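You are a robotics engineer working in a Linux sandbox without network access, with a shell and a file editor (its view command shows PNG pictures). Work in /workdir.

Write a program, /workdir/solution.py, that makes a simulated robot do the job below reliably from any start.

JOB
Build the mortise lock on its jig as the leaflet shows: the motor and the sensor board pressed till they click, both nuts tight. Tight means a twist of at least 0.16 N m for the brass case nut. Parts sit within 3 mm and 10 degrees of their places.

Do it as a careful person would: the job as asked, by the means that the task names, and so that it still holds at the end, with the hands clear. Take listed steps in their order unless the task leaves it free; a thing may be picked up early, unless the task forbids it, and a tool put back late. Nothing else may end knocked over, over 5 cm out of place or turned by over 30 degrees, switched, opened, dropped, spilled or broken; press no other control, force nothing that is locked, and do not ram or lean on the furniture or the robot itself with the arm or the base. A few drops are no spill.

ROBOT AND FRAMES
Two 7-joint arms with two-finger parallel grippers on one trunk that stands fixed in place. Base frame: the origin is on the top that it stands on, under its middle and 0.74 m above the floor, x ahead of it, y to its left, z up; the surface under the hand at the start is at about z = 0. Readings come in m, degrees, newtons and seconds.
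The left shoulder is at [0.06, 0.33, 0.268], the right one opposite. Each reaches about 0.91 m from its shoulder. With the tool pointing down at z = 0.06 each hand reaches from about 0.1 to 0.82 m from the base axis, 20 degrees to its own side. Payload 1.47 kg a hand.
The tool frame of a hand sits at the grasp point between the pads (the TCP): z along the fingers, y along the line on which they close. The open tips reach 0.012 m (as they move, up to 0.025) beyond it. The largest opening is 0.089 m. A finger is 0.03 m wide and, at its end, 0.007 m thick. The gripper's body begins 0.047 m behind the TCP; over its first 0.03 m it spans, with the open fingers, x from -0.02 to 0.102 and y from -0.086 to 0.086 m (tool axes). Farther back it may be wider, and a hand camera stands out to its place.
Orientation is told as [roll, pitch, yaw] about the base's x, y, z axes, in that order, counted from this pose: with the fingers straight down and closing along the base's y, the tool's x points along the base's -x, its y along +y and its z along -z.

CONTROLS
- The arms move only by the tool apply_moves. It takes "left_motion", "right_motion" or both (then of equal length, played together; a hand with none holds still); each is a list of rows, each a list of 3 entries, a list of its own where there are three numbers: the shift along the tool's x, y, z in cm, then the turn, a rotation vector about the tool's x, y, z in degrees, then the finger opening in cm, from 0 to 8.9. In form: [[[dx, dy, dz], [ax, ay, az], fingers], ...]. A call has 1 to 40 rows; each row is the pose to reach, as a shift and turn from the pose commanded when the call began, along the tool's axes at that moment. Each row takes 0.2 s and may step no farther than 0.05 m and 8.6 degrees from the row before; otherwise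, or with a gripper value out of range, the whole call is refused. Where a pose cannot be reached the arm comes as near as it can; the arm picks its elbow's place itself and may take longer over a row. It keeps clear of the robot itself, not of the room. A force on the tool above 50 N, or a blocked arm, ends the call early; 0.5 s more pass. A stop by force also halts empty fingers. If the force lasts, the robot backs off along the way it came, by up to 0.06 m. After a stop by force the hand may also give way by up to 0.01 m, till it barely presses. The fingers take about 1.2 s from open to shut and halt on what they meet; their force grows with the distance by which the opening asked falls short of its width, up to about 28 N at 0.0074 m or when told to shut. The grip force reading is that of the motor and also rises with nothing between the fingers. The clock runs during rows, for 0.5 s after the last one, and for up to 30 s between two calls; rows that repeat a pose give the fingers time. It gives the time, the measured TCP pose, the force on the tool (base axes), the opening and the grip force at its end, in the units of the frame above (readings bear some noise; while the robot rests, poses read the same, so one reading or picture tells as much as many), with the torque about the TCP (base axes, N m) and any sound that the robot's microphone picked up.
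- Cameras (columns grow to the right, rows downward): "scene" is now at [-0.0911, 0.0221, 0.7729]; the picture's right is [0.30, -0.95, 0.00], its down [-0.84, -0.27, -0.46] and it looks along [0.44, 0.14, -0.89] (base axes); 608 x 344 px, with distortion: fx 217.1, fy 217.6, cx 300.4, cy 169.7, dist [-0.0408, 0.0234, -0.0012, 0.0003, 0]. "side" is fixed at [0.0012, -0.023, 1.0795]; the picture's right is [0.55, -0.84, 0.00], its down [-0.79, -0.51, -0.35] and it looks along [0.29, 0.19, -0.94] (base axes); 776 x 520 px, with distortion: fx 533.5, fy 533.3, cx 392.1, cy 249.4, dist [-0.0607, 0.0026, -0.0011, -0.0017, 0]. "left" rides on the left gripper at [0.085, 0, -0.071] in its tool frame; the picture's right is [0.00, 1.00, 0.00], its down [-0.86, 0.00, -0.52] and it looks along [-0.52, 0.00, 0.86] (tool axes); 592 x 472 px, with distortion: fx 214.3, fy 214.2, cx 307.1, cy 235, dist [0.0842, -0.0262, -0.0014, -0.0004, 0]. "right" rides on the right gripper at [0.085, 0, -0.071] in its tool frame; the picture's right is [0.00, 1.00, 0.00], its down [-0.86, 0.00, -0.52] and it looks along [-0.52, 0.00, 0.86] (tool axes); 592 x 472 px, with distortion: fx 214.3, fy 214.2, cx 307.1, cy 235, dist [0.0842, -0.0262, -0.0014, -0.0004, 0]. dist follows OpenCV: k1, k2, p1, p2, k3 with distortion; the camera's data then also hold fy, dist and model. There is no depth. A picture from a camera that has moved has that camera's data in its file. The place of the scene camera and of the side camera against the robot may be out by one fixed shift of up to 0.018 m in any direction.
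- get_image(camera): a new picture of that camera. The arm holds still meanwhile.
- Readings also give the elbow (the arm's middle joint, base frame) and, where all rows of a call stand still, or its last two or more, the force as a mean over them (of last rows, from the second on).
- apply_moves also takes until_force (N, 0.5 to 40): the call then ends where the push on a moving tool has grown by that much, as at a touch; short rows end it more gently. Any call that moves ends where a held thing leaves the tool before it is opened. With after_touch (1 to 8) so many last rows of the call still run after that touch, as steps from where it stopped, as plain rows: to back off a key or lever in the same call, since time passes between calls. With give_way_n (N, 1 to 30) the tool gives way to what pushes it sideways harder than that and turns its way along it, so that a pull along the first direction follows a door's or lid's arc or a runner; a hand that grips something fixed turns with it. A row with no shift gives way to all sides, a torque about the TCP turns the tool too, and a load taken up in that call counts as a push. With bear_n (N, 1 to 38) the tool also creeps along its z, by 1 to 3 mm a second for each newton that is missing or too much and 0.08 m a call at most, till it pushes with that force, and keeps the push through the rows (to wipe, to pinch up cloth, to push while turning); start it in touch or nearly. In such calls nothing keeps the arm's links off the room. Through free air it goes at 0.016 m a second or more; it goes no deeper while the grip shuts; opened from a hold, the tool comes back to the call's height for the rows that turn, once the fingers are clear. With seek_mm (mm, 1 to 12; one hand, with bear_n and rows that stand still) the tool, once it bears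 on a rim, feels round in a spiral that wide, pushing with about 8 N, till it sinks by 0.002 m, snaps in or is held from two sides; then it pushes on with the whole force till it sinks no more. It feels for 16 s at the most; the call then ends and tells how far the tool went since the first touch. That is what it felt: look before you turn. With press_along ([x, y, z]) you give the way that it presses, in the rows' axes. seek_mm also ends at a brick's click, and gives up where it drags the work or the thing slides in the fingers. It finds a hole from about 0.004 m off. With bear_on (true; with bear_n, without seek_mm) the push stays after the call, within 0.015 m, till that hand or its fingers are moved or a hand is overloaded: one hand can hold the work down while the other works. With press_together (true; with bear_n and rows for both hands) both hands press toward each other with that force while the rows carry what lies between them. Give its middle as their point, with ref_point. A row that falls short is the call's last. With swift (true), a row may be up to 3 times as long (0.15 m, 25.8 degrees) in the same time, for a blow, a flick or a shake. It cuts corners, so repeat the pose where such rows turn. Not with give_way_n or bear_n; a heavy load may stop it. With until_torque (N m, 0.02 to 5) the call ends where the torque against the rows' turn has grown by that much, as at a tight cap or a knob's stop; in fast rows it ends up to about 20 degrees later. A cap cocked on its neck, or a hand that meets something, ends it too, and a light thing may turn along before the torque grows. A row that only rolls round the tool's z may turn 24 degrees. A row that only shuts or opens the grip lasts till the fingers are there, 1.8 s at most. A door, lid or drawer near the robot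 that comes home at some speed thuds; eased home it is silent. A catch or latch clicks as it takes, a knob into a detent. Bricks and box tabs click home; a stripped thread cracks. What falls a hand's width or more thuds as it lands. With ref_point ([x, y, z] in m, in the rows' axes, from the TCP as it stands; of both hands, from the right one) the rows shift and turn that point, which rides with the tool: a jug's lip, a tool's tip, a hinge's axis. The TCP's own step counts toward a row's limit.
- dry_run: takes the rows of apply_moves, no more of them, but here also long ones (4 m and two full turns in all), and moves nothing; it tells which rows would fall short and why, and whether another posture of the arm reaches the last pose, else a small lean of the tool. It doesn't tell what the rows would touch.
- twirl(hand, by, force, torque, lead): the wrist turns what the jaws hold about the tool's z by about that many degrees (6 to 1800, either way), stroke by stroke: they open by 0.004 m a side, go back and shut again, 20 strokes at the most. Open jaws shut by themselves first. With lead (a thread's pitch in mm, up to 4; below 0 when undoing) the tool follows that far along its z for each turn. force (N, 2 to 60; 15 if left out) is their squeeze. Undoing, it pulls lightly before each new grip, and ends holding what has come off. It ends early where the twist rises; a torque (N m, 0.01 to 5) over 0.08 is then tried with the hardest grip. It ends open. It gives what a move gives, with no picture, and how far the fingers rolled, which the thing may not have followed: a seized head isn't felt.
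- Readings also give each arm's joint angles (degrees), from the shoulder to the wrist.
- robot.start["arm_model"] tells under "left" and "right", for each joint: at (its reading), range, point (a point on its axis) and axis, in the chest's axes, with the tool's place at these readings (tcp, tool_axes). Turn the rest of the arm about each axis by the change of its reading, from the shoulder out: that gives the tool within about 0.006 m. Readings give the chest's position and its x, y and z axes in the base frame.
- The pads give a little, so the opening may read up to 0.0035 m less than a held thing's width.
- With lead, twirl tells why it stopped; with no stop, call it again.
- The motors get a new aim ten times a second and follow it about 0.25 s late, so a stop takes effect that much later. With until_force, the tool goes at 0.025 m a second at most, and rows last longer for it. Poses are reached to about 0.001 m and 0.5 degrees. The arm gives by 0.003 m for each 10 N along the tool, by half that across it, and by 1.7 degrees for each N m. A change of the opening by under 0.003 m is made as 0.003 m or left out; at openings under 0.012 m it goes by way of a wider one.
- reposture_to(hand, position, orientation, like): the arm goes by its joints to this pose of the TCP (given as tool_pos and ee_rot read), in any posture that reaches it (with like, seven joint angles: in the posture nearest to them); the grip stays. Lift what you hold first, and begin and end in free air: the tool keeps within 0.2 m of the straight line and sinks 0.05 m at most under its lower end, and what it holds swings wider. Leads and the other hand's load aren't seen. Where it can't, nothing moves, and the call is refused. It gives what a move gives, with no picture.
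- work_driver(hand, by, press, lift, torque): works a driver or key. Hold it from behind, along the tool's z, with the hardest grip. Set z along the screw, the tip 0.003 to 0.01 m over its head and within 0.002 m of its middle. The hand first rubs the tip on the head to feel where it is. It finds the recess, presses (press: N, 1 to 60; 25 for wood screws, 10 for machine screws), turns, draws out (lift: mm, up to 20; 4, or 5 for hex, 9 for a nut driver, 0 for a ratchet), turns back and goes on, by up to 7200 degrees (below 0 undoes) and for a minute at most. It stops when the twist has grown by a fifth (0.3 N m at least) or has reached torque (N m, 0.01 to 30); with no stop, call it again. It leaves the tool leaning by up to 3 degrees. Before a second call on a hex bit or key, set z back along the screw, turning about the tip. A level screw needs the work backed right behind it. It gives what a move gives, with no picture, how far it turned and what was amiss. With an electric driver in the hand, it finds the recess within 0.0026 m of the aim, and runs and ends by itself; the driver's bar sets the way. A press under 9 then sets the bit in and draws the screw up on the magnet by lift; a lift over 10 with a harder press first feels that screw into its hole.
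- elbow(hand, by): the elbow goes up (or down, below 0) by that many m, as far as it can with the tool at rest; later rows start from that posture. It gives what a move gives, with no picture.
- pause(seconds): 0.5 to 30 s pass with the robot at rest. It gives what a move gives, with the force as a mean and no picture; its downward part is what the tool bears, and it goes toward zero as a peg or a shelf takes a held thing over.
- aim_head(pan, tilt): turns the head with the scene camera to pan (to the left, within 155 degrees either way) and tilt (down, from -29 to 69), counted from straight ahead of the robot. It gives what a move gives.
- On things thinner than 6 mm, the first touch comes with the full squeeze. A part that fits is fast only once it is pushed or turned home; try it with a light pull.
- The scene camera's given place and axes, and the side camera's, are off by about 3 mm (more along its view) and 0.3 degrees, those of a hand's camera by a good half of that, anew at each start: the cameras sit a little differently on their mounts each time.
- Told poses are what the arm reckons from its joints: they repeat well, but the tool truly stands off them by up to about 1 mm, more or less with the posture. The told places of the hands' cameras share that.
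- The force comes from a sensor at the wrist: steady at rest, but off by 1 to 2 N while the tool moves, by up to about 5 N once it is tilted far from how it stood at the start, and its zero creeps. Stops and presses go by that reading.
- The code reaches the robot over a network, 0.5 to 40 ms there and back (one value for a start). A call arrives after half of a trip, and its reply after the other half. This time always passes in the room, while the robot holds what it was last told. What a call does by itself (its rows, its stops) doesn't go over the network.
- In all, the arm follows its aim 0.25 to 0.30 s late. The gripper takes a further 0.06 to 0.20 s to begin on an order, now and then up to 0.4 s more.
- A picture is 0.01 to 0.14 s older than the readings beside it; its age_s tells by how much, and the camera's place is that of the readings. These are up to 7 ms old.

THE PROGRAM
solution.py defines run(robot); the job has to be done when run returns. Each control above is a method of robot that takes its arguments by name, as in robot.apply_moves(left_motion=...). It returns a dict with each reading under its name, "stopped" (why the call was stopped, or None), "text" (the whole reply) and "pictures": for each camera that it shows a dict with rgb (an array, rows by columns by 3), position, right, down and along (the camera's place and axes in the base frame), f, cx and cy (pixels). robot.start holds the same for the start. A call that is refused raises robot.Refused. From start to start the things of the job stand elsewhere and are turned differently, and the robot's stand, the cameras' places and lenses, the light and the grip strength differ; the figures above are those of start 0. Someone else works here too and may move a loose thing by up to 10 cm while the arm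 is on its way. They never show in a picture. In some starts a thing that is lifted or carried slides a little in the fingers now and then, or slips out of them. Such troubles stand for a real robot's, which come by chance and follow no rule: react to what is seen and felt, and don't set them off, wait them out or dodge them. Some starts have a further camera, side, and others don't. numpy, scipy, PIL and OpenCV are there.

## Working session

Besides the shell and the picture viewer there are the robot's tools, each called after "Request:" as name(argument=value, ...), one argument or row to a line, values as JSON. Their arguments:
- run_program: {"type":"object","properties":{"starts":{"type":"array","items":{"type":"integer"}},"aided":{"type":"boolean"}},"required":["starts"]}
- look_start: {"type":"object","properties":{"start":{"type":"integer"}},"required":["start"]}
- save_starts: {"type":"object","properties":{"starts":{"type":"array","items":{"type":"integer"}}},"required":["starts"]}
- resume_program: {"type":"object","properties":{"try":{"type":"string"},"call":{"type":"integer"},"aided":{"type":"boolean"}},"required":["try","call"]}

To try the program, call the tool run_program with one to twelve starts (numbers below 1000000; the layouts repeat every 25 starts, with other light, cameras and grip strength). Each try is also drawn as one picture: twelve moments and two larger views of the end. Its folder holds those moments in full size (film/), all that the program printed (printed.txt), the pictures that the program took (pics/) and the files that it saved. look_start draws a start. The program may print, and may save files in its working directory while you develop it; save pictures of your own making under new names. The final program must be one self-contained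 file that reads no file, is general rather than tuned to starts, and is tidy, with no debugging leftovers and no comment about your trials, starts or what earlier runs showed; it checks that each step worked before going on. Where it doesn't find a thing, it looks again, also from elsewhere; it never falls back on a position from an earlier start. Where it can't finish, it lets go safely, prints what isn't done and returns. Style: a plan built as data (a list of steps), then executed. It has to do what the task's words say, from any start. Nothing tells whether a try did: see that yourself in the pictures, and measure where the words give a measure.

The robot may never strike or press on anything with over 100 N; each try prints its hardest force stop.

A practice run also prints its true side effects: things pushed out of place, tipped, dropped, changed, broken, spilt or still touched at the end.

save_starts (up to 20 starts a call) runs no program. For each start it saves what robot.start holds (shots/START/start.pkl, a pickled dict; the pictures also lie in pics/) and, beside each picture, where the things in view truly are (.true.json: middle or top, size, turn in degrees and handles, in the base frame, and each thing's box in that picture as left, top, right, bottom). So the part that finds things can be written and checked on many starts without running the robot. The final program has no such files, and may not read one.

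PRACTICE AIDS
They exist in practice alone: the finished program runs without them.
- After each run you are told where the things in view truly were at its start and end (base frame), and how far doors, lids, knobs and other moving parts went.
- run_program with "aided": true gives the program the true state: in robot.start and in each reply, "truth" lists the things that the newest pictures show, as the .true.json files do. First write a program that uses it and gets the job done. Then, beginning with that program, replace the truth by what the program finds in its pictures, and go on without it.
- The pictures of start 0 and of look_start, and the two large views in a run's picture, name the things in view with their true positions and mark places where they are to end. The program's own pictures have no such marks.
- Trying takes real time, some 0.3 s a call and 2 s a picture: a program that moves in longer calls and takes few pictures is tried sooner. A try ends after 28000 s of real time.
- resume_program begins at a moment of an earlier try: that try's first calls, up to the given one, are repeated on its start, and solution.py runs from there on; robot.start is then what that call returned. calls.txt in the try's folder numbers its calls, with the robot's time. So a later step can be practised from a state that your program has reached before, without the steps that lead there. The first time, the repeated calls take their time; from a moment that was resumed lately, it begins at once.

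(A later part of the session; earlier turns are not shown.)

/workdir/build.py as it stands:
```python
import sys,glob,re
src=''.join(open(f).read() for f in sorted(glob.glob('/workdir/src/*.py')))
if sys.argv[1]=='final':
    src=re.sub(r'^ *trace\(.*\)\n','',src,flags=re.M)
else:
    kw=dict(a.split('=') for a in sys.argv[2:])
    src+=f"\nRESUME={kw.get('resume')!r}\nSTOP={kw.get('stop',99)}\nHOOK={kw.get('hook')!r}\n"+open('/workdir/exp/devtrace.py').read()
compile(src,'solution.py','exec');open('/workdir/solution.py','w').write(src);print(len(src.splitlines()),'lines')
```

View /workdir/tmp/m.png

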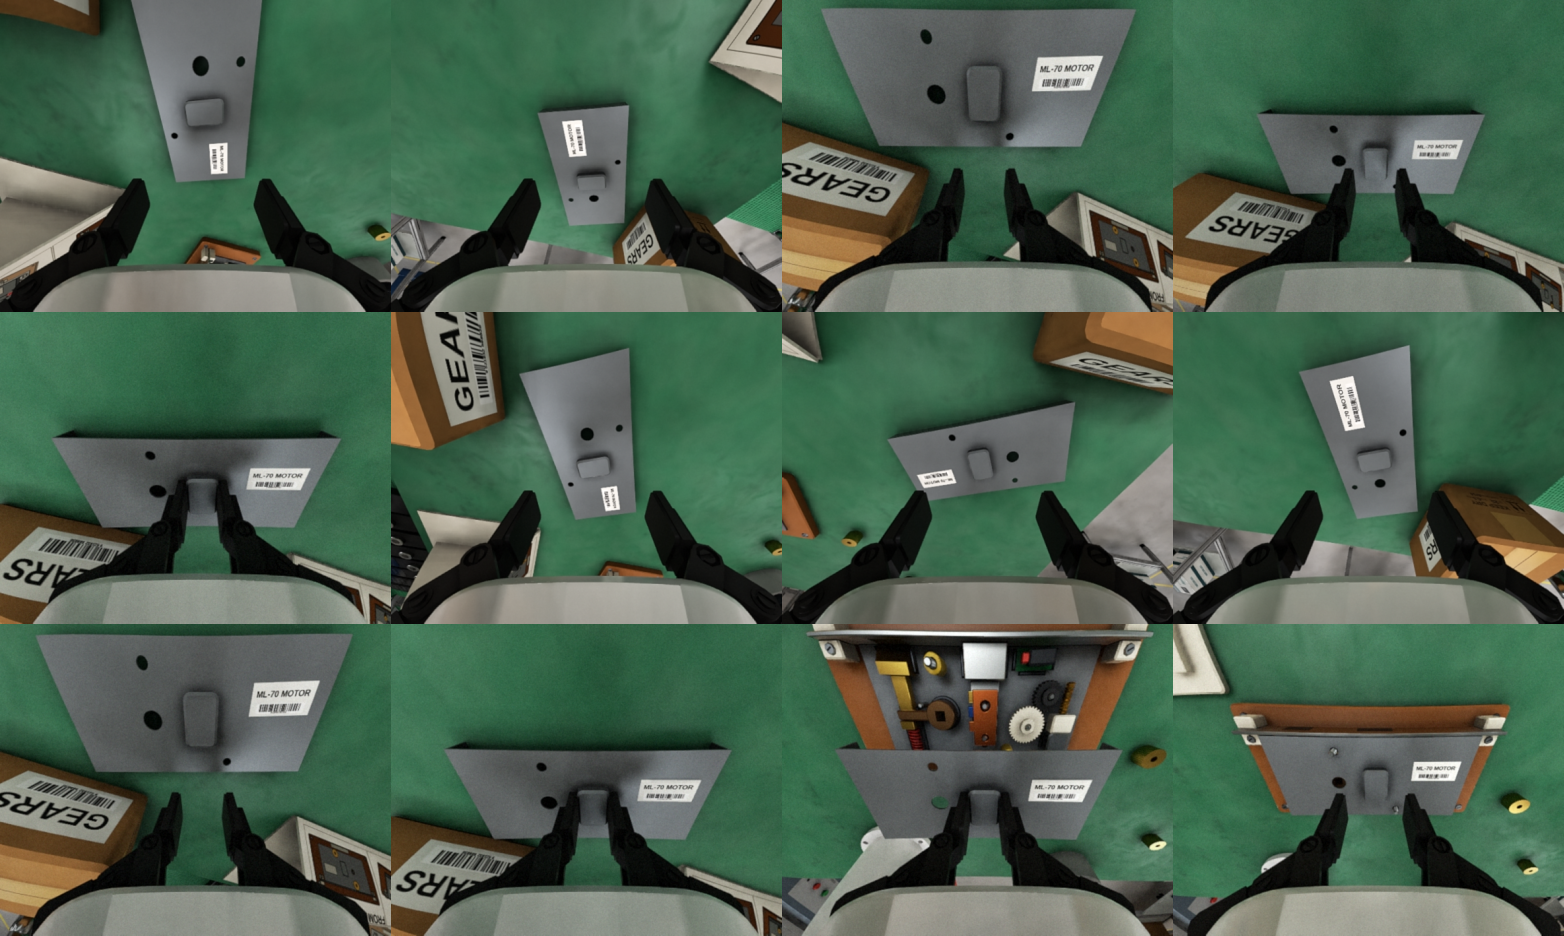

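```bash
cd /workdir && cmp solution.py tmp/final_036.py && echo same
```

```text
same
```

Request:
run_program(
  starts=[18,19,20,21,22,23,24],
  aided=false,
)

```text
start 18: the program ran to its end; ended at 1220 s after 835 calls; force stops 0; side effects: none; picture: runs/038_start18/film.png
truly, at the start (base frame, m): brass latch bolt middle [0.259, 0.374, 0.009], turned -167.0 degrees; red bolt spring middle [0.525, 0.466, 0.006], turned 156.0 degrees; bronze follower middle [0.305, 0.568, 0.01], turned -136.0 degrees; steel dead bolt middle [0.436, 0.657, 0.009], turned -102.0 degrees; brass tumbler plate middle [0.415, 0.352, 0.018], turned -90.0 degrees; blue tumbler plate middle [0.415, 0.404, 0.018], turned -90.0 degrees; copper tumbler plate middle [0.415, 0.456, 0.018], turned -90.0 degrees; large white gear middle [0.147, 0.121, 0.008], turned -145.0 degrees; small black gear middle [0.37, -0.119, 0.008], turned -124.0 degrees; yellow spacer sleeve middle [0.45, 0.299, 0.01], turned 108.0 degrees; yellow spacer sleeve middle [0.524, 0.544, 0.01], turned 69.0 degrees; mortise case cover middle [0.488, -0.173, 0.014], turned -108.0 degrees; square handle bar middle [0.433, 0.58, 0.04], turned -90.0 degrees; brass case nut middle [0.312, -0.026, 0.009], turned -155.0 degrees; brass case nut middle [0.362, -0.015, 0.009], turned -10.0 degrees; worm drive motor middle [0.151, 0.037, 0.008], turned -140.0 degrees
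truly, at the end (base frame, m): brass latch bolt middle [0.321, 0.24, 0.024], turned -90.0 degrees; red bolt spring middle [0.277, 0.239, 0.021], turned -90.0 degrees; bronze follower middle [0.303, 0.219, 0.025], turned -89.0 degrees; steel dead bolt middle [0.308, 0.166, 0.024], turned -90.0 degrees; brass tumbler plate middle [0.299, 0.168, 0.021], turned -89.0 degrees; blue tumbler plate middle [0.299, 0.168, 0.025], turned -89.0 degrees; copper tumbler plate middle [0.299, 0.168, 0.029], turned -89.0 degrees; large white gear middle [0.293, 0.124, 0.023], turned -85.0 degrees; small black gear middle [0.318, 0.108, 0.023], turned -170.0 degrees; yellow spacer sleeve middle [0.339, 0.205, 0.025], turned 108.0 degrees; yellow spacer sleeve middle [0.266, 0.14, 0.025], turned 113.0 degrees; mortise case cover middle [0.304, 0.169, 0.033], turned -90.0 degrees; square handle bar middle [0.303, 0.206, 0.047], turned -89.0 degrees; brass case nut middle [0.339, 0.206, 0.046], turned 151.0 degrees; brass case nut middle [0.266, 0.141, 0.046], turned -79.0 degrees; worm drive motor middle [0.297, 0.091, 0.023], turned -90.0 degrees
Setback: the spring is not rightly between the fingers.
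Setback: the spring is not rightly between the fingers.
The spring is fitted, at attempt 6.
The latch bolt is fitted, at attempt 1.
The dead bolt is fitted, at attempt 1.
The follower is fitted, at attempt 1.
The brass tumbler is fitted, at attempt 1.
The blue tumbler is fitted, at attempt 1.
The copper tumbler is fitted, at attempt 1.
The sensor board is fitted, at attempt 1.
The motor is fitted, at attempt 1.
The black gear is fitted, at attempt 1.
The white gear is fitted, at attempt 1.
The sleeve is fitted, at attempt 1.
The sleeve is fitted, at attempt 1.
The cover is fitted, at attempt 1.
The nut is fitted, at attempt 1.
The nut is fitted, at attempt 1.
The bar is fitted, at attempt 1.

start 19: the program ran to its end; ended at 1138 s after 813 calls; force stops 0; side effects: none; picture: runs/038_start19/film.png
truly, at the start (base frame, m): brass latch bolt middle [0.321, 0.354, 0.009], turned -57.0 degrees; red bolt spring middle [0.467, 0.625, 0.006], turned -80.0 degrees; bronze follower middle [0.53, 0.421, 0.01], turned -29.0 degrees; steel dead bolt middle [0.153, 0.428, 0.009], turned -82.0 degrees; brass tumbler plate middle [0.425, 0.344, 0.018], turned -88.0 degrees; blue tumbler plate middle [0.424, 0.396, 0.018], turned -88.0 degrees; copper tumbler plate middle [0.422, 0.448, 0.018], turned -88.0 degrees; large white gear middle [0.394, 0.076, 0.008], turned 43.0 degrees; small black gear middle [0.186, 0.088, 0.008], turned 134.0 degrees; yellow spacer sleeve middle [0.358, 0.628, 0.01], turned -5.0 degrees; yellow spacer sleeve middle [0.433, 0.244, 0.01], turned -179.0 degrees; mortise case cover middle [0.42, -0.277, 0.014], turned -100.0 degrees; square handle bar middle [0.437, 0.572, 0.04], turned -88.0 degrees; brass case nut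 middle [0.278, 0.003, 0.009], turned -26.0 degrees; brass case nut middle [0.386, -0.07, 0.009], turned -124.0 degrees; worm drive motor middle [0.549, -0.124, 0.008], turned 131.0 degrees
truly, at the end (base frame, m): brass latch bolt middle [0.322, 0.24, 0.024], turned -90.0 degrees; red bolt spring middle [0.276, 0.241, 0.021], turned 90.0 degrees; bronze follower middle [0.303, 0.219, 0.025], turned -90.0 degrees; brass tumbler plate middle [0.3, 0.168, 0.021], turned -90.0 degrees; blue tumbler plate middle [0.3, 0.168, 0.025], turned -90.0 degrees; copper tumbler plate middle [0.299, 0.168, 0.029], turned -90.0 degrees; large white gear middle [0.293, 0.124, 0.023], turned 162.0 degrees; small black gear middle [0.318, 0.107, 0.023], turned 88.0 degrees; yellow spacer sleeve middle [0.339, 0.206, 0.025], turned -161.0 degrees; mortise case cover middle [0.303, 0.17, 0.033], turned -90.0 degrees; square handle bar middle [0.303, 0.206, 0.047], turned -89.0 degrees; brass case nut middle [0.339, 0.206, 0.046], turned -73.0 degrees; brass case nut middle [0.266, 0.141, 0.046], turned 168.0 degrees; worm drive motor middle [0.297, 0.091, 0.023], turned -89.0 degrees; bolt sensor board middle [0.344, 0.124, 0.023], turned -90.0 degrees; gear carton middle [0.65, -0.3, 0.045], turned -86.0 degrees
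The spring is fitted, at attempt 1.
The latch bolt is fitted, at attempt 1.
The dead bolt is fitted, at attempt 2.
Setback: the follower slipped in the fingers.
The follower is not seen in its seat.
The follower is fitted, at attempt 3.
The brass tumbler is fitted, at attempt 1.
The blue tumbler is fitted, at attempt 1.
The copper tumbler is fitted, at attempt 1.
The sensor board is fitted, at attempt 1.
The motor is fitted, at attempt 1.
The black gear is fitted, at attempt 2.
The white gear is fitted, at attempt 1.
The sleeve is fitted, at attempt 1.
The sleeve is fitted, at attempt 1.
The cover is fitted, at attempt 1.
The nut is fitted, at attempt 1.
The nut is fitted, at attempt 1.
The bar is fitted, at attempt 1.

start 20: the program ran to its end; ended at 1498 s after 1102 calls; force stops 0; side effects: none; picture: runs/038_start20/film.png
truly, at the start (base frame, m): brass latch bolt middle [0.381, 0.252, 0.009], turned 92.0 degrees; red bolt spring middle [0.151, 0.424, 0.006], turned 68.0 degrees; bronze follower middle [0.129, 0.051, 0.01], turned -57.0 degrees; steel dead bolt middle [0.148, 0.228, 0.009], turned -164.0 degrees; brass tumbler plate middle [0.326, 0.393, 0.018], turned -73.0 degrees; blue tumbler plate middle [0.311, 0.443, 0.018], turned -73.0 degrees; copper tumbler plate middle [0.296, 0.493, 0.018], turned -73.0 degrees; large white gear middle [0.345, 0.147, 0.008], turned -152.0 degrees; small black gear middle [0.126, -0.134, 0.008], turned 112.0 degrees; yellow spacer sleeve middle [0.401, 0.53, 0.01], turned -18.0 degrees; yellow spacer sleeve middle [0.443, 0.702, 0.01], turned -75.0 degrees; mortise case cover middle [0.394, -0.188, 0.014], turned 119.0 degrees; square handle bar middle [0.277, 0.617, 0.04], turned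 -73.0 degrees; brass case nut middle [0.207, -0.084, 0.009], turned -160.0 degrees; brass case nut middle [0.268, -0.032, 0.009], turned 61.0 degrees; worm drive motor middle [0.116, 0.126, 0.008], turned -110.0 degrees
truly, at the end (base frame, m): brass latch bolt middle [0.271, 0.239, 0.024], turned -90.0 degrees; red bolt spring middle [0.226, 0.239, 0.021], turned 90.0 degrees; bronze follower middle [0.252, 0.219, 0.025], turned -89.0 degrees; steel dead bolt middle [0.259, 0.165, 0.024], turned -90.0 degrees; brass tumbler plate middle [0.25, 0.168, 0.021], turned -89.0 degrees; blue tumbler plate middle [0.249, 0.168, 0.025], turned -89.0 degrees; copper tumbler plate middle [0.25, 0.168, 0.029], turned -90.0 degrees; large white gear middle [0.243, 0.124, 0.023], turned -30.0 degrees; small black gear middle [0.268, 0.107, 0.023], turned 83.0 degrees; yellow spacer sleeve middle [0.289, 0.205, 0.025], turned -48.0 degrees; yellow spacer sleeve middle [0.216, 0.141, 0.025], turned -103.0 degrees; mortise case cover middle [0.254, 0.169, 0.033], turned -90.0 degrees; square handle bar middle [0.253, 0.205, 0.047], turned -179.0 degrees; brass case nut middle [0.216, 0.141, 0.046], turned 46.0 degrees; brass case nut middle [0.289, 0.206, 0.046], turned 10.0 degrees; worm drive motor middle [0.247, 0.091, 0.023], turned -90.0 degrees
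Setback: the spring does not go into its seat.
Setback: the spring does not go into its seat.
Setback: the spring does not go into its seat.
Setback: the spring does not go into its seat.
The spring is fitted, at attempt 6.
The latch bolt is fitted, at attempt 1.
Setback: the fingers met something over the dead bolt.
The dead bolt is fitted, at attempt 3.
The follower is fitted, at attempt 1.
The brass tumbler is fitted, at attempt 1.
The blue tumbler is fitted, at attempt 1.
The copper tumbler is fitted, at attempt 1.
Setback: there is no free way for the left hand.
The sensor board is fitted, at attempt 2.
The motor is fitted, at attempt 1.
The black gear is fitted, at attempt 1.
The white gear is fitted, at attempt 1.
The sleeve is fitted, at attempt 1.
The sleeve is fitted, at attempt 1.
The cover is fitted, at attempt 1.
The nut is fitted, at attempt 1.
The nut is fitted, at attempt 2.
The bar is fitted, at attempt 1.

start 21: the program ran to its end; ended at 1122 s after 763 calls; force stops 0; side effects: none; picture: runs/038_start21/film.png
truly, at the start (base frame, m): brass latch bolt middle [0.177, 0.208, 0.009], turned -18.0 degrees; red bolt spring middle [0.278, 0.432, 0.006], turned -140.0 degrees; bronze follower middle [0.5, 0.463, 0.01], turned 149.0 degrees; steel dead bolt middle [0.252, 0.585, 0.009], turned -33.0 degrees; brass tumbler plate middle [0.415, 0.352, 0.018], turned -90.0 degrees; blue tumbler plate middle [0.415, 0.404, 0.018], turned -90.0 degrees; copper tumbler plate middle [0.415, 0.456, 0.018], turned -90.0 degrees; large white gear middle [0.418, 0.075, 0.008], turned 34.0 degrees; small black gear middle [0.127, -0.021, 0.008], turned 179.0 degrees; yellow spacer sleeve middle [0.332, 0.608, 0.01], turned 162.0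 degrees; yellow spacer sleeve middle [0.244, 0.363, 0.01], turned -125.0 degrees; mortise case cover middle [0.251, -0.228, 0.014], turned 96.0 degrees; square handle bar middle [0.433, 0.58, 0.04], turned -90.0 degrees; brass case nut middle [0.397, 0.146, 0.009], turned 4.0 degrees; brass case nut middle [0.461, -0.011, 0.009], turned 85.0 degrees; worm drive motor middle [0.518, -0.13, 0.008], turned 74.0 degrees
truly, at the end (base frame, m): brass latch bolt middle [0.322, 0.24, 0.024], turned -90.0 degrees; red bolt spring middle [0.276, 0.241, 0.021], turned -90.0 degrees; bronze follower middle [0.303, 0.219, 0.025], turned -90.0 degrees; steel dead bolt middle [0.309, 0.166, 0.024], turned -90.0 degrees; brass tumbler plate middle [0.299, 0.168, 0.021], turned -89.0 degrees; blue tumbler plate middle [0.299, 0.168, 0.025], turned -89.0 degrees; copper tumbler plate middle [0.3, 0.168, 0.029], turned -89.0 degrees; large white gear middle [0.293, 0.124, 0.023], turned 50.0 degrees; small black gear middle [0.318, 0.108, 0.023], turned -161.0 degrees; yellow spacer sleeve middle [0.339, 0.206, 0.025], turned 116.0 degrees; yellow spacer sleeve middle [0.266, 0.14, 0.025], turned 115.0 degrees; mortise case cover middle [0.304, 0.17, 0.033], turned -90.0 degrees; square handle bar middle [0.303, 0.206, 0.047], turned -89.0 degrees; brass case nut middle [0.266, 0.141, 0.046], turned -151.0 degrees; brass case nut middle [0.339, 0.206, 0.046], turned 34.0 degrees; worm drive motor middle [0.297, 0.091, 0.023], turned -90.0 degrees
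The spring is fitted, at attempt 1.
The latch bolt is fitted, at attempt 2.
The dead bolt is fitted, at attempt 1.
The follower is fitted, at attempt 1.
The brass tumbler is fitted, at attempt 1.
The blue tumbler is fitted, at attempt 1.
The copper tumbler is fitted, at attempt 1.
The sensor board is fitted, at attempt 1.
The motor is fitted, at attempt 1.
Setback: there is no free way for the left hand.
The black gear is fitted, at attempt 2.
The white gear is fitted, at attempt 1.
The sleeve is fitted, at attempt 1.
The sleeve is fitted, at attempt 1.
The cover is fitted, at attempt 1.
The nut is fitted, at attempt 1.
The nut is fitted, at attempt 1.
The bar is fitted, at attempt 1.

start 22: the program ran to its end; ended at 1349 s after 952 calls; force stops 1, the hardest at 50 N; side effects: none; picture: runs/038_start22/film.png
truly, at the start (base frame, m): brass latch bolt middle [0.259, 0.34, 0.009], turned 166.0 degrees; red bolt spring middle [0.348, 0.456, 0.006], turned 97.0 degrees; bronze follower middle [0.196, 0.18, 0.01], turned -128.0 degrees; steel dead bolt middle [0.205, 0.492, 0.009], turned -25.0 degrees; brass tumbler plate middle [0.428, 0.339, 0.018], turned -92.0 degrees; blue tumbler plate middle [0.43, 0.391, 0.018], turned -92.0 degrees; copper tumbler plate middle [0.432, 0.443, 0.018], turned -92.0 degrees; large white gear middle [0.169, 0.098, 0.008], turned 66.0 degrees; small black gear middle [0.19, -0.039, 0.008], turned -22.0 degrees; yellow spacer sleeve middle [0.183, 0.329, 0.01], turned 152.0 degrees; yellow spacer sleeve middle [0.25, 0.408, 0.01], turned -87.0 degrees; mortise case cover middle [0.438, -0.177, 0.014], turned -180.0 degrees; square handle bar middle [0.454, 0.566, 0.04], turned -92.0 degrees;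 brass case nut middle [0.425, 0.132, 0.009], turned -100.0 degrees; brass case nut middle [0.376, -0.074, 0.009], turned 164.0 degrees; worm drive motor middle [0.076, -0.14, 0.008], turned -115.0 degrees
truly, at the end (base frame, m): brass latch bolt middle [0.321, 0.24, 0.024], turned -90.0 degrees; red bolt spring middle [0.276, 0.239, 0.021], turned 90.0 degrees; bronze follower middle [0.304, 0.22, 0.025], turned -90.0 degrees; steel dead bolt middle [0.309, 0.166, 0.024], turned -90.0 degrees; brass tumbler plate middle [0.3, 0.168, 0.021], turned -90.0 degrees; blue tumbler plate middle [0.3, 0.168, 0.025], turned -90.0 degrees; copper tumbler plate middle [0.299, 0.168, 0.029], turned -90.0 degrees; large white gear middle [0.293, 0.123, 0.023], turned 110.0 degrees; small black gear middle [0.318, 0.107, 0.023], turned -51.0 degrees; yellow spacer sleeve middle [0.266, 0.14, 0.025], turned 97.0 degrees; yellow spacer sleeve middle [0.34, 0.206, 0.025], turned -102.0 degrees; mortise case cover middle [0.304, 0.17, 0.033], turned -90.0 degrees; square handle bar middle [0.304, 0.206, 0.047], turned -90.0 degrees; brass case nut middle [0.266, 0.141, 0.046], turned -171.0 degrees; brass case nut middle [0.339, 0.206, 0.046], turned 113.0 degrees; worm drive motor middle [0.297, 0.091, 0.023], turned -90.0 degrees
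The spring is fitted, at attempt 1.
The latch bolt is fitted, at attempt 1.
The dead bolt is fitted, at attempt 1.
The follower is fitted, at attempt 1.
The brass tumbler is fitted, at attempt 1.
The blue tumbler is fitted, at attempt 1.
Setback: the copper tumbler slipped in the fingers.
Setback: the fingers met something over the copper tumbler.
Setback: the copper tumbler is not rightly between the fingers.
Setback: the copper tumbler is not rightly between the fingers.
Setback: the copper tumbler is not rightly between the fingers.
The copper tumbler is fitted, at attempt 7.
The sensor board is fitted, at attempt 1.
Setback: there is no free way for the right hand.
Setback: the motor slipped in the fingers.
The motor is fitted, at attempt 3.
The black gear is fitted, at attempt 1.
The white gear is fitted, at attempt 1.
The sleeve is fitted, at attempt 1.
The sleeve is fitted, at attempt 2.
The cover is fitted, at attempt 1.
The nut is fitted, at attempt 1.
The nut is fitted, at attempt 1.
The bar is fitted, at attempt 1.

start 23: the program ran to its end; ended at 1061 s after 743 calls; force stops 0; side effects: none; picture: runs/038_start23/film.png
truly, at the start (base frame, m): brass latch bolt middle [0.424, 0.46, 0.009], turned -56.0 degrees; red bolt spring middle [0.501, 0.465, 0.006], turned 46.0 degrees; bronze follower middle [0.206, 0.366, 0.01], turned -161.0 degrees; steel dead bolt middle [0.443, 0.226, 0.009], turned -155.0 degrees; brass tumbler plate middle [0.317, 0.365, 0.018], turned -95.0 degrees; blue tumbler plate middle [0.322, 0.417, 0.018], turned -95.0 degrees; copper tumbler plate middle [0.326, 0.468, 0.018], turned -95.0 degrees; large white gear middle [0.195, -0.203, 0.008], turned 69.0 degrees; small black gear middle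 [0.367, -0.046, 0.008], turned 73.0 degrees; yellow spacer sleeve middle [0.434, 0.368, 0.01], turned -139.0 degrees; yellow spacer sleeve middle [0.437, 0.322, 0.01], turned 177.0 degrees; mortise case cover middle [0.42, -0.273, 0.014], turned -79.0 degrees; square handle bar middle [0.355, 0.59, 0.04], turned -95.0 degrees; brass case nut middle [0.188, 0.073, 0.009], turned -130.0 degrees; brass case nut middle [0.345, 0.005, 0.009], turned -62.0 degrees; worm drive motor middle [0.409, 0.062, 0.008], turned -178.0 degrees
truly, at the end (base frame, m): brass latch bolt middle [0.322, 0.24, 0.024], turned -90.0 degrees; red bolt spring middle [0.276, 0.24, 0.021], turned -90.0 degrees; bronze follower middle [0.303, 0.219, 0.025], turned -90.0 degrees; steel dead bolt middle [0.309, 0.166, 0.024], turned -90.0 degrees; brass tumbler plate middle [0.3, 0.168, 0.021], turned -90.0 degrees; blue tumbler plate middle [0.3, 0.168, 0.025], turned -90.0 degrees; copper tumbler plate middle [0.299, 0.168, 0.029], turned -90.0 degrees; large white gear middle [0.293, 0.124, 0.023], turned 114.0 degrees; small black gear middle [0.318, 0.108, 0.023], turned 11.0 degrees; yellow spacer sleeve middle [0.266, 0.14, 0.025], turned 176.0 degrees; yellow spacer sleeve middle [0.339, 0.206, 0.025], turned 177.0 degrees; mortise case cover middle [0.304, 0.17, 0.033], turned -90.0 degrees; square handle bar middle [0.303, 0.206, 0.047], turned -180.0 degrees; brass case nut middle [0.266, 0.141, 0.046], turned 161.0 degrees; brass case nut middle [0.339, 0.206, 0.046], turned -116.0 degrees; worm drive motor middle [0.297, 0.091, 0.023], turned -89.0 degrees
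The spring is fitted, at attempt 1.
The latch bolt is fitted, at attempt 1.
The dead bolt is fitted, at attempt 1.
The follower is fitted, at attempt 2.
The brass tumbler is fitted, at attempt 1.
The blue tumbler is fitted, at attempt 1.
The copper tumbler is fitted, at attempt 1.
The sensor board is fitted, at attempt 1.
The motor is fitted, at attempt 1.
The black gear is fitted, at attempt 1.
The white gear is fitted, at attempt 1.
The sleeve is fitted, at attempt 1.
The sleeve is fitted, at attempt 1.
The cover is fitted, at attempt 1.
The nut is fitted, at attempt 1.
The nut is fitted, at attempt 1.
The bar is fitted, at attempt 1.

start 24: the program ran to its end; ended at 1100 s after 765 calls; force stops 0; side effects: none; picture: runs/038_start24/film.png
truly, at the start (base frame, m): brass latch bolt middle [0.486, 0.588, 0.009], turned 65.0 degrees; red bolt spring middle [0.421, 0.637, 0.006], turned -113.0 degrees; bronze follower middle [0.473, 0.48, 0.01], turned -87.0 degrees; steel dead bolt middle [0.426, 0.196, 0.009], turned 105.0 degrees; brass tumbler plate middle [0.327, 0.344, 0.018], turned -92.0 degrees; blue tumbler plate middle [0.329, 0.396, 0.018], turned -92.0 degrees; copper tumbler plate middle [0.331, 0.448, 0.018], turned -92.0 degrees; large white gear middle [0.32, -0.032, 0.008], turned -154.0 degrees; small black gear middle [0.248, -0.151, 0.008], turned -145.0 degrees; yellow spacer sleeve middle [0.167, 0.211, 0.01], turned 126.0 degrees; mortise case cover middle [0.508, -0.127, 0.014], turned -167.0 degrees; square handle bar middle [0.352, 0.571, 0.04], turned -92.0 degrees; brass case nut middle [0.326, -0.097, 0.009], turned 48.0 degrees; brass case nut middle [0.191, 0.006, 0.009], turned -139.0 degrees;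 worm drive motor middle [0.445, 0.087, 0.008], turned 77.0 degrees; bolt sensor board middle [0.215, -0.249, 0.008], turned 104.0 degrees
truly, at the end (base frame, m): brass latch bolt middle [0.322, 0.24, 0.024], turned -90.0 degrees; red bolt spring middle [0.276, 0.241, 0.021], turned 90.0 degrees; bronze follower middle [0.303, 0.22, 0.025], turned -90.0 degrees; steel dead bolt middle [0.309, 0.166, 0.024], turned -90.0 degrees; brass tumbler plate middle [0.299, 0.168, 0.021], turned -90.0 degrees; blue tumbler plate middle [0.299, 0.168, 0.025], turned -90.0 degrees; copper tumbler plate middle [0.299, 0.168, 0.029], turned -90.0 degrees; large white gear middle [0.293, 0.124, 0.023], turned -110.0 degrees; small black gear middle [0.319, 0.108, 0.023], turned -175.0 degrees; yellow spacer sleeve middle [0.339, 0.206, 0.025], turned -174.0 degrees; mortise case cover middle [0.304, 0.17, 0.033], turned -90.0 degrees; square handle bar middle [0.303, 0.207, 0.047], turned 180.0 degrees; brass case nut middle [0.339, 0.206, 0.046], turned -4.0 degrees; brass case nut middle [0.266, 0.141, 0.046], turned 153.0 degrees; worm drive motor middle [0.297, 0.091, 0.023], turned -90.0 degrees; bolt sensor board middle [0.344, 0.124, 0.023], turned -89.0 degrees
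The spring is fitted, at attempt 1.
The latch bolt is fitted, at attempt 1.
The dead bolt is fitted, at attempt 1.
The follower is fitted, at attempt 1.
The brass tumbler is fitted, at attempt 1.
The blue tumbler is fitted, at attempt 1.
The copper tumbler is fitted, at attempt 1.
The sensor board is fitted, at attempt 1.
The motor is fitted, at attempt 1.
The black gear is fitted, at attempt 1.
The white gear is fitted, at attempt 1.
The sleeve is fitted, at attempt 2.
The sleeve is fitted, at attempt 2.
The cover is fitted, at attempt 1.
The nut is fitted, at attempt 1.
The nut is fitted, at attempt 1.
The bar is fitted, at attempt 1.
```

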